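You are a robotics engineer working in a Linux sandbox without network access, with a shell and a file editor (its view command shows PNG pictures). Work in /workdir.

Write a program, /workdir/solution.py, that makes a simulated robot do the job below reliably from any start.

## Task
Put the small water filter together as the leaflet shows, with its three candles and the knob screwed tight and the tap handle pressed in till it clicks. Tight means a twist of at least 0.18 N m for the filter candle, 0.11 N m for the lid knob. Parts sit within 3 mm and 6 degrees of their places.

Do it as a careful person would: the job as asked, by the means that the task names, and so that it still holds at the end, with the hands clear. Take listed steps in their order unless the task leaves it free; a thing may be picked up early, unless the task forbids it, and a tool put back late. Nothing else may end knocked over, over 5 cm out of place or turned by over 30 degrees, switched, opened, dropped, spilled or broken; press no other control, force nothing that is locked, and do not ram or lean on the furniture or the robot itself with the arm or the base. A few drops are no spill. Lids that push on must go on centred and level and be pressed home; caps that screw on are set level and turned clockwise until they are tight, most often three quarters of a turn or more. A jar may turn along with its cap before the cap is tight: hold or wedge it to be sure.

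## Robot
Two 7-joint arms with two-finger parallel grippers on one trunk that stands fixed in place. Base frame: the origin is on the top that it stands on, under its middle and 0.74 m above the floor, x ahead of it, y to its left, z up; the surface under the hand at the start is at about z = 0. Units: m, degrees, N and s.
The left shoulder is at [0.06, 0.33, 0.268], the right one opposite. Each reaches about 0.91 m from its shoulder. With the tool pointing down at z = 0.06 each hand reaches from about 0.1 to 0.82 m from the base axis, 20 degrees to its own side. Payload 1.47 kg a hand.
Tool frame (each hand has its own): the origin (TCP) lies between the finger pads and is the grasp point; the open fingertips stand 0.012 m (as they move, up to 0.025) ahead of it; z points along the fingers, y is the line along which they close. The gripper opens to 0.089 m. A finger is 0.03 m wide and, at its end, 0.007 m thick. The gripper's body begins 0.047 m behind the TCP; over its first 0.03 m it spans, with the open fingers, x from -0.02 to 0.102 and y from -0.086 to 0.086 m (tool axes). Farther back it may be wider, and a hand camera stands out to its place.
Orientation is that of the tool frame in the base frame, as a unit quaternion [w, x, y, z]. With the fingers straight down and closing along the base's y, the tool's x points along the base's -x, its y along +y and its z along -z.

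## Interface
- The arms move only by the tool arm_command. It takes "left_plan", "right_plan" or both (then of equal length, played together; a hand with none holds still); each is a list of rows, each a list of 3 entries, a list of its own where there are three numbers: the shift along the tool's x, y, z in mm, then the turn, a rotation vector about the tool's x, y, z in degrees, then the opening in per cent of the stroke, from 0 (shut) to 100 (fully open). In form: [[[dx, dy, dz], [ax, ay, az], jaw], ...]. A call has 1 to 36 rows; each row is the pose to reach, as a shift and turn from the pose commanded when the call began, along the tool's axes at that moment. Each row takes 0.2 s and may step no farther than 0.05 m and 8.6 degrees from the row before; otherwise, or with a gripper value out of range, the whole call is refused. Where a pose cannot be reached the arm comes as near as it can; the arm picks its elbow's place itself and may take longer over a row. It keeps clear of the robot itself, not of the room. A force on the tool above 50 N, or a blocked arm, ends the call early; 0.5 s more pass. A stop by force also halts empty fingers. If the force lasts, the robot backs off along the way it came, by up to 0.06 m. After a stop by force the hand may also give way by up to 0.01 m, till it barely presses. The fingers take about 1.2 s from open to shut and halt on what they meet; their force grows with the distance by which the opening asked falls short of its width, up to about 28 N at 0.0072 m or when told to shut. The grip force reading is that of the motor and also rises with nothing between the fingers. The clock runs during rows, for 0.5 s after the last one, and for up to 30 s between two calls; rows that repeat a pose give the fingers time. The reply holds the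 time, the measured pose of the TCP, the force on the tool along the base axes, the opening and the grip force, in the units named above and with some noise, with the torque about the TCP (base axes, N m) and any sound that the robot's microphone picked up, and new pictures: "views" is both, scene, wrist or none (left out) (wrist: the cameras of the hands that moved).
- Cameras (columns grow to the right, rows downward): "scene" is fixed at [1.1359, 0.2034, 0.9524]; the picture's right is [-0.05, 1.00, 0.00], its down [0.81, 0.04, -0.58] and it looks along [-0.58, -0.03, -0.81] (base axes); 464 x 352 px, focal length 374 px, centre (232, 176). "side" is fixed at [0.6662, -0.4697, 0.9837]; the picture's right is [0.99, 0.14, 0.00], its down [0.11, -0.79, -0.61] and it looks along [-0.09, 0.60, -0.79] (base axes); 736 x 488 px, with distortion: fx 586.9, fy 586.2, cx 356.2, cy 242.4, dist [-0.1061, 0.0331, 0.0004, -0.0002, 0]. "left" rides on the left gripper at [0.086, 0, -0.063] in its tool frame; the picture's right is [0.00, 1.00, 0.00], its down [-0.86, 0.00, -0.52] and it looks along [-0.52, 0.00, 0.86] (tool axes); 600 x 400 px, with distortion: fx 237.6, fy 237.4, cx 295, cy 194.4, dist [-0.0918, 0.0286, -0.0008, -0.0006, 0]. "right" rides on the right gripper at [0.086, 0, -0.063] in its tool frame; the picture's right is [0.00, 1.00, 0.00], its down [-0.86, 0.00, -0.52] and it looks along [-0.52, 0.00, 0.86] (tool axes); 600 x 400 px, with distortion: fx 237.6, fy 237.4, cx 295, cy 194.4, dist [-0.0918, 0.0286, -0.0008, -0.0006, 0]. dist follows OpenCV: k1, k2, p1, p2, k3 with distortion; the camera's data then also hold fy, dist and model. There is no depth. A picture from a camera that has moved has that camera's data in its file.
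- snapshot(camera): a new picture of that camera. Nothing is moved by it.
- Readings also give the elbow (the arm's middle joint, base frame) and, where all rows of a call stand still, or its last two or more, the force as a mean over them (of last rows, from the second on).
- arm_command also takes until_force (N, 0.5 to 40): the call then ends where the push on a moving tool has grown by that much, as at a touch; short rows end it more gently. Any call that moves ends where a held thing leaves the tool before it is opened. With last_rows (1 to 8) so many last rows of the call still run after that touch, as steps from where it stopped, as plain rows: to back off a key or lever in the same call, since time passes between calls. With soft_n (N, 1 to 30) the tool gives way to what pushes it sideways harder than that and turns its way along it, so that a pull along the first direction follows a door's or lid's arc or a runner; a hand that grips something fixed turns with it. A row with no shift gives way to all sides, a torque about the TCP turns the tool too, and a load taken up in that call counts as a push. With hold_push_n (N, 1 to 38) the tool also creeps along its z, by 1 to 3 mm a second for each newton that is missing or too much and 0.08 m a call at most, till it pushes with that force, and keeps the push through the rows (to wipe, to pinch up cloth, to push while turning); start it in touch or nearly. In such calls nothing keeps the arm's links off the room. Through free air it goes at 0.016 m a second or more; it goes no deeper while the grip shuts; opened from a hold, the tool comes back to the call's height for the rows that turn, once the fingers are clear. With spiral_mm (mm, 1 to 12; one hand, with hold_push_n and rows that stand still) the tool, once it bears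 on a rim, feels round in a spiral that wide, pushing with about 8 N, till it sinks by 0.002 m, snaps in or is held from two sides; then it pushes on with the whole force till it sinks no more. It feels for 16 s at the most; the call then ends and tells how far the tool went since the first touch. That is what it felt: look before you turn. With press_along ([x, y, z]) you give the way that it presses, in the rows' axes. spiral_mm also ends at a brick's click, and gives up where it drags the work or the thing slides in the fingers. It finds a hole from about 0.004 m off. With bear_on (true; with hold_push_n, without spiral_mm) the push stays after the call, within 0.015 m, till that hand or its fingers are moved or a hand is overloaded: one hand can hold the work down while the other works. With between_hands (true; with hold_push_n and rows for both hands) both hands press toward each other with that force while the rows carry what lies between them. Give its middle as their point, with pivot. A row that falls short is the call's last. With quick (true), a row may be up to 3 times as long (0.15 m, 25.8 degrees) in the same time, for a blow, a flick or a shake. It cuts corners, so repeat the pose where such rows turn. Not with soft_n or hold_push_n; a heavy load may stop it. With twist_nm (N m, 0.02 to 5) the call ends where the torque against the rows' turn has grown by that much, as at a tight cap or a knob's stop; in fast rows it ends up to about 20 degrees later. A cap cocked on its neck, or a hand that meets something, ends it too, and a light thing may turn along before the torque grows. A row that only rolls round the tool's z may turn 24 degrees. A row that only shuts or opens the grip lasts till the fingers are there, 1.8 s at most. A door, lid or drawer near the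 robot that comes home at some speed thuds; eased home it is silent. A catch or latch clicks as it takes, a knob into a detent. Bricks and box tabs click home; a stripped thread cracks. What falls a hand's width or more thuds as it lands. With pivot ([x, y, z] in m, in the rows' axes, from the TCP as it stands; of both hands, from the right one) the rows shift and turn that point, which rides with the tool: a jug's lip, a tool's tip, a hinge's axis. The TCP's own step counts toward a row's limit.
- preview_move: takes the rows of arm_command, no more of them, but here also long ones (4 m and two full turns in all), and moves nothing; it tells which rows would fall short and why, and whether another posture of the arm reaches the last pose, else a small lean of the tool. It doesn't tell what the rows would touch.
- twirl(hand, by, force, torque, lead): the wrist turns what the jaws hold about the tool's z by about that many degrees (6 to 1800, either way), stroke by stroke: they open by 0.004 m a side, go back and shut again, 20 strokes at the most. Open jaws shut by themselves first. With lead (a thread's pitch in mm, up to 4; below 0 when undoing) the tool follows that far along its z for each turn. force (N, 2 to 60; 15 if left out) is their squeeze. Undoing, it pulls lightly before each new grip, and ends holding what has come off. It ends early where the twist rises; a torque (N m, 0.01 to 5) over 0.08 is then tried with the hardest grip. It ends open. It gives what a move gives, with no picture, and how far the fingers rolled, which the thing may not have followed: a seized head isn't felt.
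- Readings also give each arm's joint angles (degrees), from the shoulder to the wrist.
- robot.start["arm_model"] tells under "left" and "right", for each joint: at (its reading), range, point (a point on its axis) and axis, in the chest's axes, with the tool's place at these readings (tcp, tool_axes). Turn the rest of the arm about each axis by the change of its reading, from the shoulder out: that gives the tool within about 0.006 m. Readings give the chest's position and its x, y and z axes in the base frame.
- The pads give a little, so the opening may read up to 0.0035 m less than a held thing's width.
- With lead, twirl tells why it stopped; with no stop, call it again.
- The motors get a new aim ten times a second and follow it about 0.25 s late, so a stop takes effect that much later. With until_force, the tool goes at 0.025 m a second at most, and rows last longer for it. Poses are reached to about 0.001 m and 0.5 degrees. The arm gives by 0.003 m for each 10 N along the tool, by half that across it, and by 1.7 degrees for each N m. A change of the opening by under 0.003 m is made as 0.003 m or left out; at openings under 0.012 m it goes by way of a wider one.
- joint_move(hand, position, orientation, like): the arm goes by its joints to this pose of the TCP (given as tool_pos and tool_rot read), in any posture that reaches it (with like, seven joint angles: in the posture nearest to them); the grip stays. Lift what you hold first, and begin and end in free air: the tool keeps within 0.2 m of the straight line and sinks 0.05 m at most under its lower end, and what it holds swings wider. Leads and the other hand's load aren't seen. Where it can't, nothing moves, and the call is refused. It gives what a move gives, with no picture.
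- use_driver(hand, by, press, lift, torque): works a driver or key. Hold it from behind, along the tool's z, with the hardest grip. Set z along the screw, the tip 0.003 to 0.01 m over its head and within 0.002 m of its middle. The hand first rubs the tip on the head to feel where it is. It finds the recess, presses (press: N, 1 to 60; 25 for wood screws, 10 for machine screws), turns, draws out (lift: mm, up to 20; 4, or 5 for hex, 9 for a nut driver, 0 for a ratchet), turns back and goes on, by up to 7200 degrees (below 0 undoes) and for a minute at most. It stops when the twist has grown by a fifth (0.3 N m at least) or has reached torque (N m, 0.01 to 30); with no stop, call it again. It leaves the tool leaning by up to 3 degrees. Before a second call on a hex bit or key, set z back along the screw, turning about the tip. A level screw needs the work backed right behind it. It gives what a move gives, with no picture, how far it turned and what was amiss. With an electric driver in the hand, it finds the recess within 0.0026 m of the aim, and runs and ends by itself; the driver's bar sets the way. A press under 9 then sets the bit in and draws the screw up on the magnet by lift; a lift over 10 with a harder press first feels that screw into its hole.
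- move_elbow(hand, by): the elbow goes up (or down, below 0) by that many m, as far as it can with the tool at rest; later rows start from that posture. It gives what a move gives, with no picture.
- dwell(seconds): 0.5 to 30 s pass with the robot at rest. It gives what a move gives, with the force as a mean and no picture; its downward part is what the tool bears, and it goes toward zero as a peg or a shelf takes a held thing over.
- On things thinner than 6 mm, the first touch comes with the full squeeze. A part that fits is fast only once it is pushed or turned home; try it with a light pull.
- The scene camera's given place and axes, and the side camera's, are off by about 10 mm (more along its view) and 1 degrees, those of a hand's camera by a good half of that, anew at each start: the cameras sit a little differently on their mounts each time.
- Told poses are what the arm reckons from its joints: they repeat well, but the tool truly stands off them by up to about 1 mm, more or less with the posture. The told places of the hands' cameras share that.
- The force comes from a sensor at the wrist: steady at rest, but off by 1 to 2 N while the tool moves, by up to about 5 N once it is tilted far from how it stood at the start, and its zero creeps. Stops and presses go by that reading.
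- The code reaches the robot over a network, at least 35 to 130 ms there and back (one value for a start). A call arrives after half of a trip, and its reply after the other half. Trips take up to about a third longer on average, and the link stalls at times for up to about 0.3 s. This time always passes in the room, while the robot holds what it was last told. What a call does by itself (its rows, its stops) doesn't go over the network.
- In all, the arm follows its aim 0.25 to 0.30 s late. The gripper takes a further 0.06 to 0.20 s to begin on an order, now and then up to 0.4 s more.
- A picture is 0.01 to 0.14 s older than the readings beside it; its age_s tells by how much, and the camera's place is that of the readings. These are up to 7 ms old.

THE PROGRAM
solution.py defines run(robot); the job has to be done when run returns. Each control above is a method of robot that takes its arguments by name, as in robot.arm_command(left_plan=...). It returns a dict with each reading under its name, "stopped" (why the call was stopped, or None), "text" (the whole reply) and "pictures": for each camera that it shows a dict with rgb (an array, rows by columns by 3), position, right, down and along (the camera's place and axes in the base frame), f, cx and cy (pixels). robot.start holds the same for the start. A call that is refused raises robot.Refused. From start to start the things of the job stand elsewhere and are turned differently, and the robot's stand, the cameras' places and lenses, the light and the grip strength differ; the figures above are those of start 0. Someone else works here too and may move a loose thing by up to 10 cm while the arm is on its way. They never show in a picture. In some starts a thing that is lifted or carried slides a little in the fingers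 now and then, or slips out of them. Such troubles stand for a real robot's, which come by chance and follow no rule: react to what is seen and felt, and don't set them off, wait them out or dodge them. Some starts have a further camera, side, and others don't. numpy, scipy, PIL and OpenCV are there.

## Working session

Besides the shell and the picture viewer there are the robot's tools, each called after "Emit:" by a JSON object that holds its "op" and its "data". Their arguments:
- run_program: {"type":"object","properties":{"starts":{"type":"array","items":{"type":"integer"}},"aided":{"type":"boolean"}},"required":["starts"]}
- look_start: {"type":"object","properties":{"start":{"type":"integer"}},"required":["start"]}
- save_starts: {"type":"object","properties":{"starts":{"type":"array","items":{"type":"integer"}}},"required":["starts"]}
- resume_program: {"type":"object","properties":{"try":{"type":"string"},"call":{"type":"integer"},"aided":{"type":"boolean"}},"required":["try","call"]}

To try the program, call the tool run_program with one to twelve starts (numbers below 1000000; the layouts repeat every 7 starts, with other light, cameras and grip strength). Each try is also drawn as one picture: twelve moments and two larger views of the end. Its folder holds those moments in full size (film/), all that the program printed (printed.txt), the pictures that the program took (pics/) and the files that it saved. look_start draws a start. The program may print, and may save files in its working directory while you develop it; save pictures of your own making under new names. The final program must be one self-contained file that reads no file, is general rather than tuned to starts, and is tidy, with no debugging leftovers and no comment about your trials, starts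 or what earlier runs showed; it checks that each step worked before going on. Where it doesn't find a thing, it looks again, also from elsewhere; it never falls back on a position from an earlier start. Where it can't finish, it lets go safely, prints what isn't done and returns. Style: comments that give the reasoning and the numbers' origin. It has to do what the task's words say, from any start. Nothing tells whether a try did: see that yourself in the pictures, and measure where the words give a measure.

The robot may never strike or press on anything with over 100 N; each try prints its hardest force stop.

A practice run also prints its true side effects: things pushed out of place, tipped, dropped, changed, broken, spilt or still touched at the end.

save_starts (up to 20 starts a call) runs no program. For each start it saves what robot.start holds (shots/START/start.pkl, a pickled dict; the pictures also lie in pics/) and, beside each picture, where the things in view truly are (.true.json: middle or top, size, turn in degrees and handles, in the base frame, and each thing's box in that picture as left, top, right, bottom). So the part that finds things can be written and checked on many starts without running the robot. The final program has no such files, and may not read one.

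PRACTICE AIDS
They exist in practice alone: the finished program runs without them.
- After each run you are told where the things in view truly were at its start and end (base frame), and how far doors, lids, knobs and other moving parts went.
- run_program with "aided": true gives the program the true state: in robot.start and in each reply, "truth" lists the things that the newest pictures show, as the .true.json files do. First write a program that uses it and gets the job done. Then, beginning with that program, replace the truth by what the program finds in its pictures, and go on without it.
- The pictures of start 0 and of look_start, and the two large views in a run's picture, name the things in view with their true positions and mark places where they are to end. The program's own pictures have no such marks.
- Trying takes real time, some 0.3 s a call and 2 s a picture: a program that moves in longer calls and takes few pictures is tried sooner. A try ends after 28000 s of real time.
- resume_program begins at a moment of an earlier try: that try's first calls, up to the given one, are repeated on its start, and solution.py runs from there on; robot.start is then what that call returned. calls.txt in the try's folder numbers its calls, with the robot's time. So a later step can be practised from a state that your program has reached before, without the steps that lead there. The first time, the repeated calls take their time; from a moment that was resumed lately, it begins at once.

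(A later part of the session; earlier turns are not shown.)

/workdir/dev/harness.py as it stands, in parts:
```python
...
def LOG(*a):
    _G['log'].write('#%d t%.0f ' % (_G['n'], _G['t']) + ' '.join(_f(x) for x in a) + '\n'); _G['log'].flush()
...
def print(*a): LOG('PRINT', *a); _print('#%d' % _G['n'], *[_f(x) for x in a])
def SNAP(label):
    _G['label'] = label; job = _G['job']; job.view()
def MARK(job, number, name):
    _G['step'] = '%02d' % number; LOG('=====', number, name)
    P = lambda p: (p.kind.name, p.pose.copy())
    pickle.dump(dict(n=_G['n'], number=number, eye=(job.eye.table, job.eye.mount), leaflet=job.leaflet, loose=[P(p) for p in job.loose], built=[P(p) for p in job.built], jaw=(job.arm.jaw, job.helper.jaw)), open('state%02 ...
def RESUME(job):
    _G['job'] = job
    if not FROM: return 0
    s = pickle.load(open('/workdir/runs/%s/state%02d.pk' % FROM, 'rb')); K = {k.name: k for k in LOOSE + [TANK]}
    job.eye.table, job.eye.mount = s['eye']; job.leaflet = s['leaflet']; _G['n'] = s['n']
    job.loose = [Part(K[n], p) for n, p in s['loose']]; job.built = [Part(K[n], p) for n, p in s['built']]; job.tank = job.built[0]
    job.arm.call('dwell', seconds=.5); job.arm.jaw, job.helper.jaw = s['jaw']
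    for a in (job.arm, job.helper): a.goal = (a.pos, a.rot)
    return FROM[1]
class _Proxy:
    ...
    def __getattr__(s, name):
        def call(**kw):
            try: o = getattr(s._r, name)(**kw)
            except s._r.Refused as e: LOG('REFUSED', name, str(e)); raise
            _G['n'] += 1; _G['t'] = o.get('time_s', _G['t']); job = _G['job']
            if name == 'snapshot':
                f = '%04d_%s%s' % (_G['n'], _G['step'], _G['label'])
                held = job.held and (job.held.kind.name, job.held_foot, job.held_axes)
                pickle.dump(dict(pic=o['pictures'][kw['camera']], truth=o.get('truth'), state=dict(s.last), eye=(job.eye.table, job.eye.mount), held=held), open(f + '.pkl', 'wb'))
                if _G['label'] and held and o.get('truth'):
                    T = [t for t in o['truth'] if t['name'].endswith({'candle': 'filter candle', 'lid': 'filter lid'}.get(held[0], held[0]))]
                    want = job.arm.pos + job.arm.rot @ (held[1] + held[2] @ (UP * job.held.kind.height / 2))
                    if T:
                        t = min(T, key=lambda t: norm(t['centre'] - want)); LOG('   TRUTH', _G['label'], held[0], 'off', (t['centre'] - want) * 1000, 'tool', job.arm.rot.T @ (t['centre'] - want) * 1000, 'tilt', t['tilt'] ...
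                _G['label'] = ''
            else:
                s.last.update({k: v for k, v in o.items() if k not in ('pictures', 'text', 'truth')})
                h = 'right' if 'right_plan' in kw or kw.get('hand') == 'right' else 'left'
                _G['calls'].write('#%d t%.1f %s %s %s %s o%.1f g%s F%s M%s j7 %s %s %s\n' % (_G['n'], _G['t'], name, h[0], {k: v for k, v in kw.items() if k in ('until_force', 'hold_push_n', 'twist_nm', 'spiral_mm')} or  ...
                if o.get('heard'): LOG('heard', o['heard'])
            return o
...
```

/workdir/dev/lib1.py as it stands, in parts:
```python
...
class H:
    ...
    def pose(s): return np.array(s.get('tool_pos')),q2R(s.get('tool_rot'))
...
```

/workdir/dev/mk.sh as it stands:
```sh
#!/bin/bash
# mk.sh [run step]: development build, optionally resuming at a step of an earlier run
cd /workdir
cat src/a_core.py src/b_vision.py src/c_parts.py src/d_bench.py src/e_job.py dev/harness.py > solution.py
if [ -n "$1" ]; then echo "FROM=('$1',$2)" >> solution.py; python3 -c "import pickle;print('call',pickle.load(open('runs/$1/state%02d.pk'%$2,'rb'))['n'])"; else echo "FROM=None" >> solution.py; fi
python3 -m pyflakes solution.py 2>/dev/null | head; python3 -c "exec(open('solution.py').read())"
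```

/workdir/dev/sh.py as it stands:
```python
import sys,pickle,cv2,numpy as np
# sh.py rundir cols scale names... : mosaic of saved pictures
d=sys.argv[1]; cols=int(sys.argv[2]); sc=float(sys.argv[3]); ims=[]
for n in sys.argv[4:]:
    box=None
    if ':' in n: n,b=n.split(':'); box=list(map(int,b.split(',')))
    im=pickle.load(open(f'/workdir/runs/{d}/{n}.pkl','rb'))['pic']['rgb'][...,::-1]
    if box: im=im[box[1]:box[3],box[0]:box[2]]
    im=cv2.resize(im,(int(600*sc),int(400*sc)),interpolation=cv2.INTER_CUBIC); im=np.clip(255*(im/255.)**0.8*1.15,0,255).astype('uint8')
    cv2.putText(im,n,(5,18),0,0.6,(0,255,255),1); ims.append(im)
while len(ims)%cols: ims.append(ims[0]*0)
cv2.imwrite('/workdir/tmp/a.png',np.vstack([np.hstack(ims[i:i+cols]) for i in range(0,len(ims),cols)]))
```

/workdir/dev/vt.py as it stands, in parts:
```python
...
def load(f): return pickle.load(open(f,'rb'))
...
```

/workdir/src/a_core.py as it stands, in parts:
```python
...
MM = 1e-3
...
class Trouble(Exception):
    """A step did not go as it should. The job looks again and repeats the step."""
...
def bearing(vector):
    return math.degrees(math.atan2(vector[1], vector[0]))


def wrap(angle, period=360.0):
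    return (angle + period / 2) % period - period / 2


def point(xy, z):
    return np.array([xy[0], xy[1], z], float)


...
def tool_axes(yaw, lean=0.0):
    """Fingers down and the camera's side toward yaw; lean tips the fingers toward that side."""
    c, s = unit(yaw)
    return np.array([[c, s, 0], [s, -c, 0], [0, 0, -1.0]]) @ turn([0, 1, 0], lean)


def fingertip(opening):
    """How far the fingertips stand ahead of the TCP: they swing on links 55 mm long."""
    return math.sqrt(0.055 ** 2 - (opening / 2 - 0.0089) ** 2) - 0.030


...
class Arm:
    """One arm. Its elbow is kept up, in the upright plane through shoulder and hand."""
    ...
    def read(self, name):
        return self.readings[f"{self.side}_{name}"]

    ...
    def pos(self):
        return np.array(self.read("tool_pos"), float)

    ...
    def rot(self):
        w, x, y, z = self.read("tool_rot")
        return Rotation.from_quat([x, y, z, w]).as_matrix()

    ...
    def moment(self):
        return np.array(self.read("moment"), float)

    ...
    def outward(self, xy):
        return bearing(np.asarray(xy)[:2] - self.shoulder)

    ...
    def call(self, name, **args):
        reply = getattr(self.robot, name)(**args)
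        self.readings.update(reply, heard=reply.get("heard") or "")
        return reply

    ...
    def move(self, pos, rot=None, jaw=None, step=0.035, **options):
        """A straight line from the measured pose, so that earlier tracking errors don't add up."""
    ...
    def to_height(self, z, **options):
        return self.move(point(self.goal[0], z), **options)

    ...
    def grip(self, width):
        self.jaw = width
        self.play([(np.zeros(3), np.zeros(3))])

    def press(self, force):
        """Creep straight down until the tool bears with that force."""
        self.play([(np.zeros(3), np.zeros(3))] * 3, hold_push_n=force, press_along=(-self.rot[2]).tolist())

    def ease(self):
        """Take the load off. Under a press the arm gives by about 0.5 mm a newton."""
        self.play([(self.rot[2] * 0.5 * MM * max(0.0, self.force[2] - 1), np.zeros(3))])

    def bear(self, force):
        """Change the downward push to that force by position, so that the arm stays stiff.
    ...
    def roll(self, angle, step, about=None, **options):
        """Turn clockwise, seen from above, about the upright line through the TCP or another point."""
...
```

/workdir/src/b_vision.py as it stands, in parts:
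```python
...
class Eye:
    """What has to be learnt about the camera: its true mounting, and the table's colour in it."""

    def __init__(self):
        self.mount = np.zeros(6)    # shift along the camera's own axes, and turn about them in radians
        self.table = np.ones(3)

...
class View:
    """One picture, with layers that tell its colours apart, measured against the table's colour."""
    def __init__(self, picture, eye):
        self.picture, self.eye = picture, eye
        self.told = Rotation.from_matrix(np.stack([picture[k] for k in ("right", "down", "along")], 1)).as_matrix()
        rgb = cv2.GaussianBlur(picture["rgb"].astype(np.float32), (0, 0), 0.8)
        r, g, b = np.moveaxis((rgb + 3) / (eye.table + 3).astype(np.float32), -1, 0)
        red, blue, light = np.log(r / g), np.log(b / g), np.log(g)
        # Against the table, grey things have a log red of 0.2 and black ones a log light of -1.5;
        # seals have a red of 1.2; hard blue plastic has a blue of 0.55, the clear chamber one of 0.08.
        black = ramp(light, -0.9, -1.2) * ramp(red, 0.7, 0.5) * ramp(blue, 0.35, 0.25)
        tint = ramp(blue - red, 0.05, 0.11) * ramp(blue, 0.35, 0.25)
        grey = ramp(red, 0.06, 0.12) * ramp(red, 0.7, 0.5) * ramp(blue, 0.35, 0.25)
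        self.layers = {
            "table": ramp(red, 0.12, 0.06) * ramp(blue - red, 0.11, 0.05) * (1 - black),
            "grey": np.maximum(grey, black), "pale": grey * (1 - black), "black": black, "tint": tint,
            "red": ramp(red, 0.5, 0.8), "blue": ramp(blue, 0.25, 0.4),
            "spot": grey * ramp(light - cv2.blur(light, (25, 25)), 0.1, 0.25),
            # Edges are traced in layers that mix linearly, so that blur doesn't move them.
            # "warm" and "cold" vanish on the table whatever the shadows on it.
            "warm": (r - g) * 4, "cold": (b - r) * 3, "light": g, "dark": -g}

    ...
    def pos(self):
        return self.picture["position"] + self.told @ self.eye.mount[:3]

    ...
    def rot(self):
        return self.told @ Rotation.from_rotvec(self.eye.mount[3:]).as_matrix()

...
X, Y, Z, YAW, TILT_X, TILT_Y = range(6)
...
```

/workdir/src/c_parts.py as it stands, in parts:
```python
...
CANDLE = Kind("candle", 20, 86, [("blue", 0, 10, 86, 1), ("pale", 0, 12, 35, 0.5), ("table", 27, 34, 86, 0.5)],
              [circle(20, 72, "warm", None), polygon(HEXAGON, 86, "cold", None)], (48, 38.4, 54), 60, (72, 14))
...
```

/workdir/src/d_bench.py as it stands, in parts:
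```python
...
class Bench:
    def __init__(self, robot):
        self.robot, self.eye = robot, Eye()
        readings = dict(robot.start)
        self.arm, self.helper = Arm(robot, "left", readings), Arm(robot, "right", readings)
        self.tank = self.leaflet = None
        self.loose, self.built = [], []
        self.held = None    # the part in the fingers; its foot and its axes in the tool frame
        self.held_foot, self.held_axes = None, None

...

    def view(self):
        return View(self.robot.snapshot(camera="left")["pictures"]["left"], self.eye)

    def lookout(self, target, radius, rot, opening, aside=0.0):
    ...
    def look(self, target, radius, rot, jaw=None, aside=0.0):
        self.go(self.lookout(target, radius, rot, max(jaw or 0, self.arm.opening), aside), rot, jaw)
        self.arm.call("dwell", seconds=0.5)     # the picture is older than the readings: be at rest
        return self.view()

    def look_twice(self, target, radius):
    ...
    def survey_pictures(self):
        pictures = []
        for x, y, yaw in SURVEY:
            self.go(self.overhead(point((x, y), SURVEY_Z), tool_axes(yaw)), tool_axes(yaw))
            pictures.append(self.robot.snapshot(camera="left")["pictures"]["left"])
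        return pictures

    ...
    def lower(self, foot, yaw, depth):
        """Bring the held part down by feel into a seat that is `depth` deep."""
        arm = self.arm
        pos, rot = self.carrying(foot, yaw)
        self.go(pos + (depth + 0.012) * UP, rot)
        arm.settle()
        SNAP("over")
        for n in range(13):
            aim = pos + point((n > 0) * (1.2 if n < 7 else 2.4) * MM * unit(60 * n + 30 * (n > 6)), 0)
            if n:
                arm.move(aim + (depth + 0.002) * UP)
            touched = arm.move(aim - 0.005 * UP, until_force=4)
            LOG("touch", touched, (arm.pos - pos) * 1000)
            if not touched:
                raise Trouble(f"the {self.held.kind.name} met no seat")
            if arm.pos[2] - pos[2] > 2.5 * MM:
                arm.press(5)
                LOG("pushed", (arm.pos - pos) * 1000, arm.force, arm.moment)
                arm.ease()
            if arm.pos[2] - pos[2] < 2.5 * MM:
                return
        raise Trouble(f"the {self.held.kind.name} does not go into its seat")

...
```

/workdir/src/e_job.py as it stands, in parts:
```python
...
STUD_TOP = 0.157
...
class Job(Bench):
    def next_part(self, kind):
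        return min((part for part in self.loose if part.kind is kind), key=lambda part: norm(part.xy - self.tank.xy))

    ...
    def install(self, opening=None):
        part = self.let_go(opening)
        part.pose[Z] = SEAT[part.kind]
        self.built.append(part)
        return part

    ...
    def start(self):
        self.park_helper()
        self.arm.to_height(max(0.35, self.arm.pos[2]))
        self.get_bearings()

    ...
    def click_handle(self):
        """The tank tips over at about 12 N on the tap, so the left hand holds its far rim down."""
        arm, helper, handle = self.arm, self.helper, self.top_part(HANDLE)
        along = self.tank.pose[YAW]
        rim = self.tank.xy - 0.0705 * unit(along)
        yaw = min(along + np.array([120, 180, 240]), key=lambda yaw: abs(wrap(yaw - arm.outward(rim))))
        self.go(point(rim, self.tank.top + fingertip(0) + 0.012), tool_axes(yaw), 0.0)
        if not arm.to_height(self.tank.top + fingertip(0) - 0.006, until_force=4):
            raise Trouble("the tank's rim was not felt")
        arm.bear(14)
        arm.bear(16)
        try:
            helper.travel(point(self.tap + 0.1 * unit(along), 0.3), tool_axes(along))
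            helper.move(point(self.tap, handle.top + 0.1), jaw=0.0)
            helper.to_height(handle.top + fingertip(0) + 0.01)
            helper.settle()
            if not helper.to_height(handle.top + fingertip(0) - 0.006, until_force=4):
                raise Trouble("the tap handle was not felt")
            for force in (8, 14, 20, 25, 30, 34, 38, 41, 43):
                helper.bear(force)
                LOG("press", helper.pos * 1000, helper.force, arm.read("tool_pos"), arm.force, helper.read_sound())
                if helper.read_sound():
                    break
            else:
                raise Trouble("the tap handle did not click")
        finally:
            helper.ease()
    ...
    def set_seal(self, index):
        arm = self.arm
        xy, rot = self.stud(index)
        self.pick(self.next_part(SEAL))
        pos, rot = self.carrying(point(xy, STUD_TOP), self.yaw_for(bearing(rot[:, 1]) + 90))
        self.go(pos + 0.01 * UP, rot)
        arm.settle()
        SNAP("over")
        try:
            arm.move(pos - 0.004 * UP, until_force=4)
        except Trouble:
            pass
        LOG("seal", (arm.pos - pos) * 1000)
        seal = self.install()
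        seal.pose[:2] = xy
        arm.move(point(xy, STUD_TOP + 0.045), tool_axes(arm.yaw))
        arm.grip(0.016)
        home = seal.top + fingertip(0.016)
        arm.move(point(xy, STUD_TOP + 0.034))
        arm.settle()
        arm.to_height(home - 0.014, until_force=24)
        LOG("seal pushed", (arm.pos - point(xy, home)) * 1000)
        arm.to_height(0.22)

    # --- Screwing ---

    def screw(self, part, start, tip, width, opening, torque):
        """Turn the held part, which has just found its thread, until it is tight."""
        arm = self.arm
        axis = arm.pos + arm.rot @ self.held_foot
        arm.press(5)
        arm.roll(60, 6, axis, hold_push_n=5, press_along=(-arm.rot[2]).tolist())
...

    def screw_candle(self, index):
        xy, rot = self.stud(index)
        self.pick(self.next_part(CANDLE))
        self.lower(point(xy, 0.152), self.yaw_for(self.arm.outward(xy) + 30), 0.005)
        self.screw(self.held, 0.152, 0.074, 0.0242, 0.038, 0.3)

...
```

View /workdir/start0/pics/000_side.png

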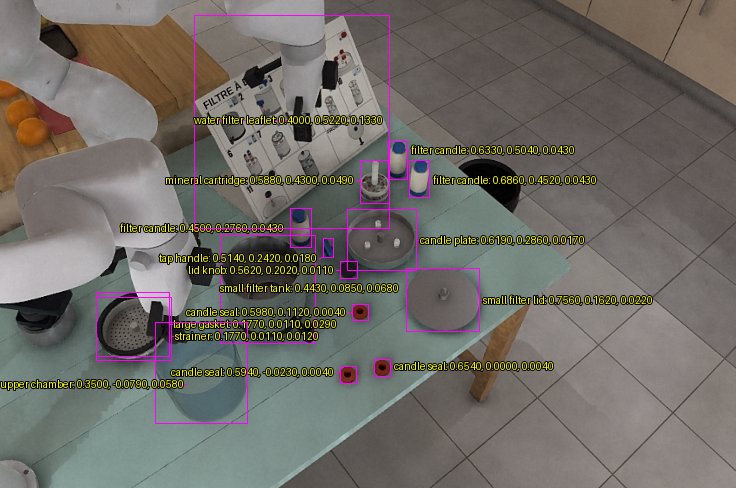

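```bash
cd /workdir; cat > dev/v6.py <<'E'
exec(open('/workdir/dev/vt.py').read())
for run in ('026_start1','026_start2'):
  for f in sorted(glob.glob(f'runs/{run}/*.pkl'))[8:34]:
    d=load(f); p=d['pic']; s=d['state']
    w,x,y,z=s['left_tool_rot']; R=Rotation.from_quat([x,y,z,w]).as_matrix(); T=np.array(s['left_tool_pos'])
    C=np.stack([p[k] for k in ('right','down','along')],1)
    off=(p['position']-T-R@[.086,0,-.063])*1000
    Rn=R.T@C
    print(run[-1],f[-14:],off,R.T@off,Rotation.from_matrix(Rn).as_euler('zxy',degrees=True),round(bearing(R[:,1])+90),[k for k in p if k not in('rgb',)] if f.endswith('0021_00.pkl') else '')
E
python3 dev/v6.py; python3 -c "
import pickle,numpy as np
from scipy.spatial.transform import Rotation
for i in range(8):
    s=pickle.load(open(f'/workdir/shots/{i}/start.pkl','rb'))
    for h in ('left','right'):
        p=s['pictures'][h]; w,x,y,z=s[h+'_tool_rot']; R=Rotation.from_quat([x,y,z,w]).as_matrix(); T=np.array(s[h+'_tool_pos'])
        print(i,h,np.round((p['position']-T-R@[.086,0,-.063])*1000,2),end=' ')
    print()
"
```

```text
1 t1/0021_00.pkl [ 1.89 -0.51 -1.08] [1.12 1.6  1.09] [ 90.03  -0.   -31.13] 40 ['position', 'right', 'down', 'along', 'f', 'cx', 'cy', 'fy', 'dist', 'model', 'age_s']
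1 t1/0023_00.pkl [ 1.54 -0.51 -1.15] [-0.76  1.42  1.15] [ 90.     0.07 -31.13] 100 
1 t1/0027_00.pkl [ 1.61 -0.23 -1.12] [-1.09  1.2   1.13] [ 90.08   0.04 -31.09] 124 
1 t1/0032_00.pkl [ 1.96 -0.4  -0.79] [0.49 1.94 0.79] [ 90.06   0.01 -31.08] 64 
1 t1/0037_00.pkl [ 2.02 -0.51 -1.06] [1.99 0.64 1.05] [ 90.04   0.04 -31.08] 4 
1 t1/0042_00.pkl [ 1.69 -0.78 -0.97] [ 1.59 -0.97  0.96] [ 90.09   0.05 -31.08] -56 
1 t1/0047_00.pkl [ 1.57 -0.67 -1.12] [-0.08 -1.71  1.12] [ 90.05   0.   -31.24] 244 
1 t1/0052_00.pkl [ 1.45 -0.51 -1.07] [-1.41 -0.62  1.07] [ 90.1   -0.05 -31.21] 184 
1 t1/0057_01.pkl [ 1.91 -0.45 -1.13] [ 0.59 -1.87  1.13] [ 90.    -0.04 -31.19] -86 
1 t1/0062_01.pkl [ 1.9  -0.39 -1.07] [1.35 1.4  1.07] [ 90.01   0.05 -31.07] 35 
1 t1/0067_01.pkl [ 2.05 -0.53 -1.1 ] [ 2.07 -0.37  1.12] [ 90.02   0.13 -31.16] -25 
1 t1/0072_01.pkl [ 2.1  -0.51 -0.54] [0.58 2.08 0.53] [ 90.05   0.07 -31.02] 61 
1 080_01held.pkl [ 1.83 -0.75 -0.9 ] [0.26 1.96 0.9 ] [ 90.07   0.08 -31.06] 60 
1 085_01over.pkl [ 1.72 -0.65 -0.87] [ 1.83 -0.14  0.88] [ 90.06   0.09 -31.13] -25 
1 t1/0126_03.pkl [ 1.7  -0.64 -1.11] [ 0.8  -1.63  1.12] [ 90.01   0.05 -31.24] -85 
1 t1/0131_03.pkl [ 1.59 -0.6  -1.  ] [0.95 1.41 1.  ] [ 90.02   0.06 -31.1 ] 35 
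1 t1/0136_03.pkl [ 1.64 -0.2  -0.74] [1.58 0.47 0.75] [ 90.01   0.07 -31.16] 10 
1 144_03held.pkl [ 1.78 -0.48 -1.01] [1.66 0.78 1.02] [ 89.99   0.03 -31.16] 10 
1 151_03over.pkl [ 1.71 -0.68 -0.8 ] [ 1.83 -0.1   0.82] [ 90.09   0.12 -31.06] -25 
1 t1/0159_04.pkl [ 1.68 -0.62 -1.29] [ 0.78 -1.62  1.28] [ 90.06   0.1  -31.25] -84 
1 t1/0164_04.pkl [ 2.11 -0.7  -1.12] [1.32 1.78 1.14] [ 90.09   0.09 -31.09] 35 
1 t1/0169_04.pkl [ 1.8  -0.49 -1.12] [1.87 0.   1.13] [ 90.05   0.08 -31.12] -15 
1 177_04held.pkl [ 1.86 -0.8  -0.69] [2.   0.28 0.7 ] [ 90.09   0.11 -31.15] -15 
1 184_04over.pkl [ 1.53 -0.58 -0.95] [ 0.72 -1.48  0.94] [ 90.03   0.05 -31.22] -85 
1 t1/0191_04.pkl [ 1.47 -0.77 -0.92] [-0.31 -1.63  0.92] [ 90.07   0.05 -31.28] 232 
1 t1/0196_04.pkl [ 1.91 -0.43 -1.16] [0.85 1.76 1.17] [ 90.02   0.03 -31.08] 52 
2 t2/0021_00.pkl [ 0.86  1.78 -1.26] [ 1.8  -0.81  1.26] [ 90.    -0.03 -31.27] 40 ['position', 'right', 'down', 'along', 'f', 'cx', 'cy', 'fy', 'dist', 'model', 'age_s']
2 t2/0023_00.pkl [ 0.42  1.92 -0.86] [1.82 0.74 0.85] [ 89.94  -0.03 -31.15] 100 
2 t2/0027_00.pkl [ 0.66  1.9  -1.15] [1.24 1.58 1.16] [ 89.85   0.02 -31.22] 123 
2 t2/0032_00.pkl [ 0.73  1.46 -0.99] [ 1.63 -0.01  0.99] [ 90.02   0.03 -31.1 ] 63 
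2 t2/0037_00.pkl [ 0.87  1.84 -1.13] [ 0.95 -1.8   1.13] [ 89.95  -0.03 -31.21] 3 
2 t2/0042_00.pkl [ 0.85  1.51 -0.8 ] [-0.81 -1.53  0.8 ] [ 89.89  -0.07 -31.14] -57 
2 t2/0047_00.pkl [ 0.53  1.84 -0.99] [-1.88  0.37  0.99] [ 89.94  -0.04 -31.07] 243 
2 t2/0052_00.pkl [ 0.64  1.98 -0.83] [-0.73  1.95  0.83] [ 90.03  -0.02 -31.11] 183 
2 t2/0057_01.pkl [ 0.33  1.38 -1.14] [-1.41 -0.08  1.14] [ 89.99   0.01 -31.07] 260 
2 t2/0062_01.pkl [ 0.6   1.75 -1.27] [ 1.15 -1.45  1.27] [ 89.95   0.02 -31.2 ] 20 
2 t2/0067_01.pkl [ 0.83  1.52 -1.32] [-0.35 -1.7   1.32] [ 89.99  -0.11 -31.24] -40 
2 t2/0072_01.pkl [ 0.72  1.74 -1.14] [ 1.84 -0.37  1.15] [ 90.04   0.03 -31.25] 56 
2 080_01held.pkl [ 0.75  1.59 -1.02] [ 1.73 -0.29  1.02] [ 89.94  -0.   -31.17] 55 
2 086_01over.pkl [ 0.69  1.68 -1.  ] [-0.56 -1.73  0.99] [ 90.02  -0.02 -31.22] -40 
2 t2/0133_03.pkl [ 0.72  1.43 -0.78] [-1.54 -0.45  0.78] [ 90.08  -0.13 -31.13] 259 
2 t2/0138_03.pkl [ 0.86  1.85 -0.99] [ 1.44 -1.45  0.98] [ 89.94   0.04 -31.2 ] 20 
2 t2/0143_03.pkl [ 0.63  1.89 -0.7 ] [ 1.25 -1.55  0.7 ] [ 89.98   0.05 -31.16] 20 
2 150_03held.pkl [ 0.97  1.92 -1.27] [ 1.56 -1.47  1.27] [ 89.95  -0.05 -31.22] 20 
2 158_03over.pkl [ 0.7   1.72 -0.9 ] [-0.59 -1.76  0.9 ] [ 90.02  -0.05 -31.18] -40 
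2 t2/0166_04.pkl [ 0.71  1.59 -1.  ] [-1.69 -0.41  1.  ] [ 89.97  -0.07 -31.11] 260 
2 t2/0171_04.pkl [ 0.68  1.82 -0.91] [ 1.25 -1.49  0.91] [ 89.87   0.04 -31.21] 19 
2 t2/0176_04.pkl [ 0.95  1.54 -1.08] [ 0.53 -1.73  1.07] [ 89.95   0.02 -31.15] -15 
2 184_04held.pkl [ 0.5   1.51 -1.12] [ 0.08 -1.58  1.13] [ 90.07  -0.09 -31.19] -15 
2 191_04over.pkl [ 0.93  1.62 -0.99] [-1.76 -0.62  0.99] [ 89.96  -0.12 -31.07] 260 
2 t2/0198_04.pkl [ 0.58  1.14 -1.31] [-1.25  0.26  1.31] [ 89.91  -0.11 -31.15] 231 
2 t2/0203_04.pkl [ 0.88  1.7  -0.95] [ 1.88 -0.37  0.96] [ 89.99   0.07 -31.22] 51 
0 left [-0.73  1.17 -0.57] 0 right [1.47 0.87 0.53] 
1 left [ 1.5 -0.7 -1.3] 1 right [-0.73 -2.37  0.53] 
2 left [ 0.13  1.51 -1.03] 2 right [ 2.   -0.33  0.8 ] 
3 left [-1.7  0.5 -0.6] 3 right [-0.07  1.7   0.67] 
4 left [ 1.1 -1.1 -0.9] 4 right [-1.3  -1.37  0.7 ] 
5 left [ 1.4 -1.1 -1. ] 5 right [-1.07 -2.1   0.47] 
6 left [-1.43  0.87 -1.07] 6 right [0.7 1.8 0.6] 
7 left [ 1.   0.4 -0.7] 7 right [ 0.4 -1.2  0.3] 
```

```bash
cd /workdir; python3 -c "
import pickle,glob
for f in sorted(glob.glob('runs/026_start1/*.pkl'))[16:20]:
    d=pickle.load(open(f,'rb')); s=d['state']; p=d['pic']
    print(s['left_tool_pos'],s['left_tool_rot'],s['left_joint angles'],p['position'],p['right'],p['down'],p['along'],p['age_s'])
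print(d['truth'][:2]); print(s.keys())
"; sed -n 50,75p runs/026_start1/moves.txt | cut -c1-200
```

```text
[0.398, 0.0932, 0.2633] [0.0, 0.734, -0.679, 0.001] [33.2, -12.2, 1.7, 124.0, 0.4, 68.1, -50.8] [0.4065 0.0071 0.3253] [-9.97e-01 -7.81e-02 -7.00e-04] [-0.0672  0.8535  0.5166] [-0.0397  0.5151 -0.8563] 0.036
[0.3744, 0.0444, 0.2627] [0.002, 0.955, 0.297, -0.002] [40.0, -9.9, 2.0, 121.8, 0.7, 67.9, 76.2] [0.4473 0.0931 0.3242] [ 0.5666 -0.824   0.0019] [-0.7043 -0.483   0.5203] [-0.4278 -0.2962 -0.854 ] 0.057
[0.4395, 0.0435, 0.168] [0.0, 0.977, -0.214, 0.003] [38.1, 4.8, -1.0, 121.7, -0.1, 53.2, 12.4] [0.5193 0.0071 0.2304] [-0.4194 -0.9078 -0.003 ] [-0.7802  0.3587  0.5124] [-0.4641  0.2172 -0.8587] 0.028
[0.4732, 0.0953, 0.1669] [-0.001, 0.864, 0.504, -0.001] [31.3, 5.1, -1.7, 121.3, 0.2, 53.7, 90.0] [0.5178 0.1696 0.2293] [ 0.8698 -0.4933 -0.0033] [-0.4212 -0.746   0.5159] [-0.257  -0.4474 -0.8566] 0.042
[{'name': 'small filter tank', 'centre': [0.424, 0.05, 0.068], 'size': [0.144, 0.202, 0.135], 'yaw': 65.0, 'tilt': 0, 'foot_top_z': [0.0, 0.135]}, {'name': 'mineral cartridge', 'centre': [0.633, 0.467, 0.049], 'size': [0.064, 0.064, 0.097], 'yaw': 148.0, 'tilt': 0, 'foot_top_z': [0.0, 0.097]}]
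dict_keys(['stopped', 'time_s', 'left_tool_pos', 'left_tool_rot', 'left_force', 'left_moment', 'left_opening', 'left_grasp_force', 'left_joint angles', 'left_elbow', 'right_tool_pos', 'right_tool_rot', 'right_force', 'right_moment', 'right_opening', 'right_grasp_force', 'right_joint angles', 'right_elbow', "right joints allow a turn about the tool's z of", 'chest position', 'chest axes', "left joints allow a turn about the tool's z of", 'left_mean force', 'right_mean force'])
#69 t115.2 joint_move l  [474.   96.5 314.4] o88.8 g0.0 F[0.6, 0.2, 0.4] M[-0.03, 0.1, 0.0] j7 90.0  
#70 t117.5 arm_command l  [473.2  95.3 167. ] o46.8 g0.1 F[0.4, 0.0, -0.1] M[0.0, 0.06, 0.0] j7 90.0  
#71 t118.6 dwell l  [473.2  95.3 166.9] o46.8 g0.0 F[0.6, 0.1, 0.0] M[-0.01, 0.09, 0.0] j7 90.0  
#73 t120.0 arm_command l  [510.6 161.5 166.7] o46.8 g0.0 F[0.2, 0.3, 0.1] M[-0.05, 0.06, 0.0] j7 79.7  
#74 t121.2 arm_command l  [511.  159.8  71.5] o46.8 g0.1 F[0.3, 0.2, -0.1] M[-0.05, 0.04, 0.02] j7 78.9  
#75 t122.2 dwell l  [510.8 159.7  72. ] o46.8 g0.0 F[0.5, 0.0, -0.5] M[-0.01, 0.08, 0.02] j7 78.9  
#76 t123.0 arm_command l  [510.3 160.9  70.5] o46.8 g0.0 F[0.4, 0.3, 0.1] M[-0.07, 0.07, 0.02] j7 78.8  
#77 t123.8 arm_command l  [510.4 160.7  70.7] o46.8 g0.1 F[0.5, 0.3, -0.1] M[-0.07, 0.09, 0.02] j7 78.8  
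#78 t125.2 arm_command l {'until_force': 4} [510.9 160.7  49.5] o46.8 g0.0 F[0.4, 0.4, 0.4] M[-0.06, 0.07, 0.01] j7 78.5  
#79 t126.4 arm_command l  [510.6 161.4  49.5] o38.0 g27.3 F[0.1, 0.3, 0.2] M[-0.03, 0.01, 0.01] j7 78.8  
#81 t128.9 arm_command l  [509.9 162.  338.4] o38.0 g27.9 F[0.3, 0.0, -0.7] M[-0.02, 0.06, 0.01] j7 80.1  
#82 t131.0 joint_move l  [507.   11.7 339.7] o38.0 g27.5 F[0.4, 0.1, 0.3] M[-0.02, 0.08, 0.01] j7 11.0  
#83 t133.0 arm_command l  [507.4  11.9 123.3] o38.0 g28.0 F[0.7, 0.2, 0.1] M[-0.05, 0.1, 0.0] j7 10.9  
#84 t134.0 dwell l  [507.2  11.9 123.6] o38.0 g27.8 F[0.3, 0.1, 0.1] M[-0.03, 0.05, 0.0] j7 10.8  
#86 t135.6 arm_command l {'until_force': 4} [507.3  11.7 109.3] o38.0 g28.3 F[0.1, 0.0, 0.4] M[-0.05, 0.07, 0.0] j7 11.4 stopped in row 1 (left hand): UF 
#87 t136.8 arm_command l {'hold_push_n': 5} [506.9  11.6 105.6] o38.0 g28.2 F[-1.3, -0.1, -0.4] M[0.0, 0.09, 0.01] j7 11.4  
#88 t137.6 arm_command l  [506.9  11.6 105.6] o38.0 g27.4 F[-1.6, -0.1, -0.6] M[0.01, 0.13, 0.01] j7 11.3  
#89 t138.6 arm_command l  [508.8  13.2 113.2] o38.0 g28.2 F[0.5, 0.0, 0.0] M[-0.01, 0.08, 0.01] j7 11.0  
#90 t139.7 arm_command l {'until_force': 4} [508.6  12.7 110.4] o38.0 g27.7 F[0.1, 0.1, 0.1] M[-0.06, 0.08, 0.01] j7 11.0 stopped in row 1 (left hand): UF 
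#91 t140.9 arm_command l {'hold_push_n': 5} [507.4  12.1 106.1] o38.0 g27.8 F[-1.8, -0.4, 0.7] M[-0.06, 0.19, 0.01] j7 11.0  
#92 t141.7 arm_command l  [507.5  12.1 106.1] o38.0 g27.2 F[-2.0, -0.4, 0.7] M[-0.07, 0.19, 0.01] j7 11.0  
#93 t142.4 arm_command l  [508.1  13.3 114.1] o38.0 g28.1 F[0.8, 0.2, 0.0] M[-0.05, 0.13, 0.0] j7 12.1  
#94 t144.1 arm_command l {'until_force': 4} [507.3  13.1  97.1] o38.0 g28.0 F[0.2, 0.3, 1.9] M[-0.04, 0.06, -0.01] j7 11.4 stopped in row 1 (left hand): UF 
#95 t145.3 arm_command l  [507.   13.1  96.7] o46.8 g0.0 F[0.3, 0.1, 0.2] M[-0.02, 0.06, 0.0] j7 11.4  
#96 t146.4 arm_command l  [506.7  13.  200.5] o46.8 g0.0 F[0.3, 0.2, -0.3] M[-0.04, 0.04, 0.01] j7 11.2  
#97 t147.8 arm_command l  [507.2  12.4 313.8] o46.8 g0.0 F[0.4, 0.2, 0.0] M[-0.04, 0.07, 0.01] j7 10.9  
```

```bash
cd /workdir; python3 dev/sh.py 026_start1 3 0.9 0080_01held 0085_01over 0144_03held 0151_03over 0177_04held 0184_04over 0212_05held 0219_05over 0318_08held 0325_08over 0388_09held 0396_09over
```

```text
(no output)
```

View /workdir/tmp/a.png

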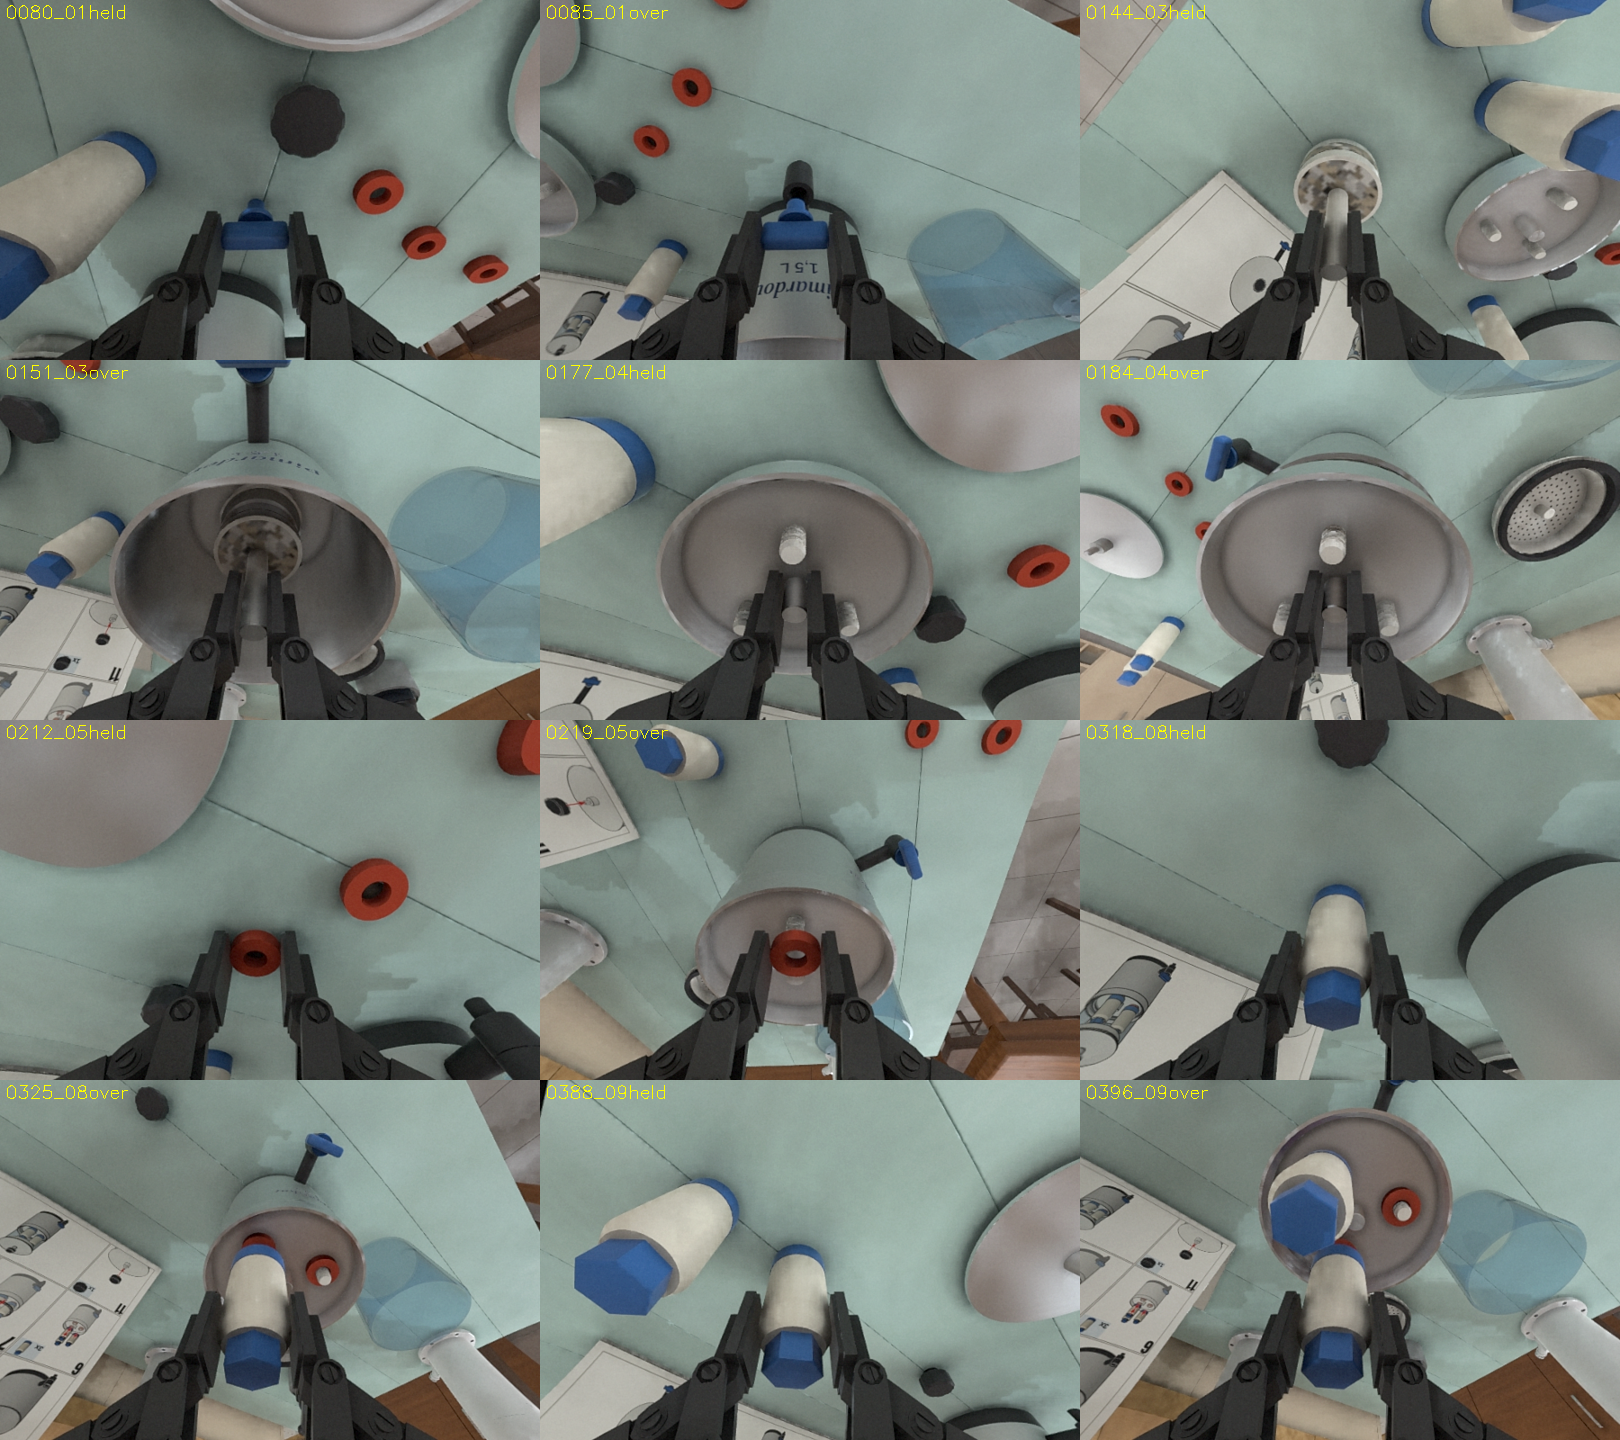

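```bash
cd /workdir; cp -r src dev/src_026; python3 - <<'E'
import re
def sub(f,a,b,n=1):
    s=open(f).read(); assert s.count(a)>=1,(f,a); open(f,'w').write(s.replace(a,b) if n==0 else s.replace(a,b,n))
f='src/b_vision.py'
sub(f,'''    def __init__(self):
        self.mount = np.zeros(6) ''','''    def __init__(self, picture, arm):
        # The pictures' told places lie some 2 mm off those that the told tool poses imply. It is the
        # tool that has to meet the things, so the camera is placed from the tool's pose.
        self.place = arm.rot.T @ (picture["position"] - arm.pos)
        self.axes = Rotation.from_matrix(arm.rot.T @ np.stack([picture[k] for k in ("right", "down", "along")], 1)).as_matrix()
        self.mount = np.zeros(6) ''')
sub(f,'''        self.told = Rotation.from_matrix(np.stack([picture[k] for k in ("right", "down", "along")], 1)).as_matrix()
''','''        self.tool_pos, self.tool_rot = picture["tool"]
''')
sub(f,'''        return self.picture["position"] + self.told @ self.eye.mount[:3]''','''        return self.tool_pos + self.tool_rot @ (self.eye.place + self.eye.axes @ self.eye.mount[:3])''')
sub(f,'''        return self.told @ Rotation''','''        return self.tool_rot @ self.eye.axes @ Rotation''')
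f='src/d_bench.py'
sub(f,'''        self.robot, self.eye = robot, Eye()
        readings = dict(robot.start)
        self.arm, self.helper = Arm(robot, "left", readings), Arm(robot, "right", readings)
''','''        readings = dict(robot.start)
        self.arm, self.helper = Arm(robot, "left", readings), Arm(robot, "right", readings)
        self.robot, self.eye = robot, Eye(robot.start["pictures"]["left"], self.arm)
''')
sub(f,'''    def view(self):
        return View(self.robot.snapshot(camera="left")["pictures"]["left"], self.eye)
''','''    def picture(self):
        self.arm.call("dwell", seconds=0.5)     # the picture is older than the readings: be at rest
        return dict(self.robot.snapshot(camera="left")["pictures"]["left"], tool=(self.arm.pos, self.arm.rot))

    def view(self):
        return View(self.picture(), self.eye)
''')
sub(f,'''        self.arm.call("dwell", seconds=0.5)     # the picture is older than the readings: be at rest
        return self.view()
''','''        return self.view()
''')
sub(f,'''pictures.append(self.robot.snapshot(camera="left")["pictures"]["left"])''','pictures.append(self.picture())')
sub(f,'''                arm.press(5)
                LOG("pushed"''','''                arm.sink(5)
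                LOG("pushed"''')
f='src/a_core.py'
sub(f,'''    def ease(self):''','''    def sink(self, force):
        """Press on for as long as the tool keeps sinking."""
        for _ in range(5):
            before = self.pos[2]
            self.press(force)
            if before - self.pos[2] < 0.7 * MM or self.force[2] > force - 1.5:
                break

    def ease(self):''')
f='src/e_job.py'
sub(f,'''        arm.bear(14)
        arm.bear(16)
        try:
''','''        try:
''')
sub(f,'''            for force in (8, 14, 20, 25''','''            arm.bear(14)
            arm.bear(17)
            for force in (8, 14, 20, 25''')
sub(f,'''        LOG("seal pushed", (arm.pos - point(xy, home)) * 1000)
        arm.to_height(0.22)
''','''        LOG("seal pushed", (arm.pos - point(xy, home)) * 1000)
        short = arm.pos[2] - home
        arm.to_height(0.22)
        if short > 3 * MM:
            SNAP("jam")
            self.built.remove(seal)
            seal.pose[Z] = STUD_TOP
            self.loose.append(seal)
            return self.set_seal(index)
''')
s=open(f).read(); i=s.index('        arm.press(5)\n        arm.roll(60'); j=s.index('    def screw_candle')
s=s[:i]+'''        arm.bear(5)
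        arm.roll(60, 6, axis)
        LOG("started", arm.pos * 1000, arm.force, arm.moment)
        arm.ease()
        part = self.install(opening=part.kind.width + 0.008)
        turned, facing = 60, part.pose[YAW]
        z = start + tip + fingertip(width)
        yaw = arm.outward(axis) + 150
        if part.kind is CANDLE:     # onto the flats of its hexagon
            yaw += wrap(facing + 30 - yaw, 60)
        yaw = yaw - 60 if yaw - arm.outward(axis) > 160 else yaw
        arm.move(point(axis, z), tool_axes(arm.yaw))
        arm.roll(wrap(arm.yaw - arm.outward(axis)) - (yaw - arm.outward(axis)), 22)
        for stroke in range(8):
            arm.move(point(axis, z), tool_axes(yaw), opening if stroke == 0 else None)
            arm.grip(0.0)
            LOG("regrip", turned, arm.opening, arm.pos * 1000, arm.force, arm.moment)
            zero = arm.moment[2]
            arm.bear(12)
            if turned < 1000:
                stopped = arm.roll(240, 16, twist_nm=0.12)
            else:
                arm.bear(20)
                LOG("borne", arm.pos * 1000, arm.force, arm.moment)
                for _ in range(2):
                    stopped = arm.roll(90, 2.5, twist_nm=0.08)
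                    if stopped:
                        break
            turned += (yaw - arm.yaw) % 360
            LOG("stroke", turned, stopped, arm.pos * 1000, arm.force, arm.moment)
            if stopped:
                arm.bear(15)
                arm.bear(20)
                LOG("borne", arm.pos * 1000, arm.force, arm.moment)
                for _ in range(15):
                    arm.roll(2, 2)
                    LOG("tighten", arm.yaw, arm.force, arm.moment)
                    if arm.moment[2] - zero > torque:
                        arm.ease()
                        arm.grip(opening)
                        return
            z -= 1.75 * MM * ((yaw - arm.yaw) % 360) / 360
            arm.ease()
            arm.grip(opening)
            arm.roll(-((yaw - arm.yaw) % 360), 22)
        raise Trouble("does not get tight")

'''+s[j:]
open(f,'w').write(s)
sub(f,'''    def next_part(self, kind):
        return min(''','''    def next_part(self, kind):
        return min(''')
f='dev/harness.py'
sub(f,"eye=(job.eye.table, job.eye.mount), leaflet","eye=dict(vars(job.eye)), leaflet")
sub(f,"job.eye.table, job.eye.mount = s['eye']","vars(job.eye).update(s['eye'])")
sub(f,"pic=o['pictures'][kw['camera']], truth=o.get('truth'), state=dict(s.last), eye=(job.eye.table, job.eye.mount)","pic=dict(o['pictures'][kw['camera']], tool=(job.arm.pos, job.arm.rot)), truth=o.get('truth'), state=dict(s.last), eye=dict(vars(job.eye))")
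E
dev/mk.sh
```

```text
(no output)
```

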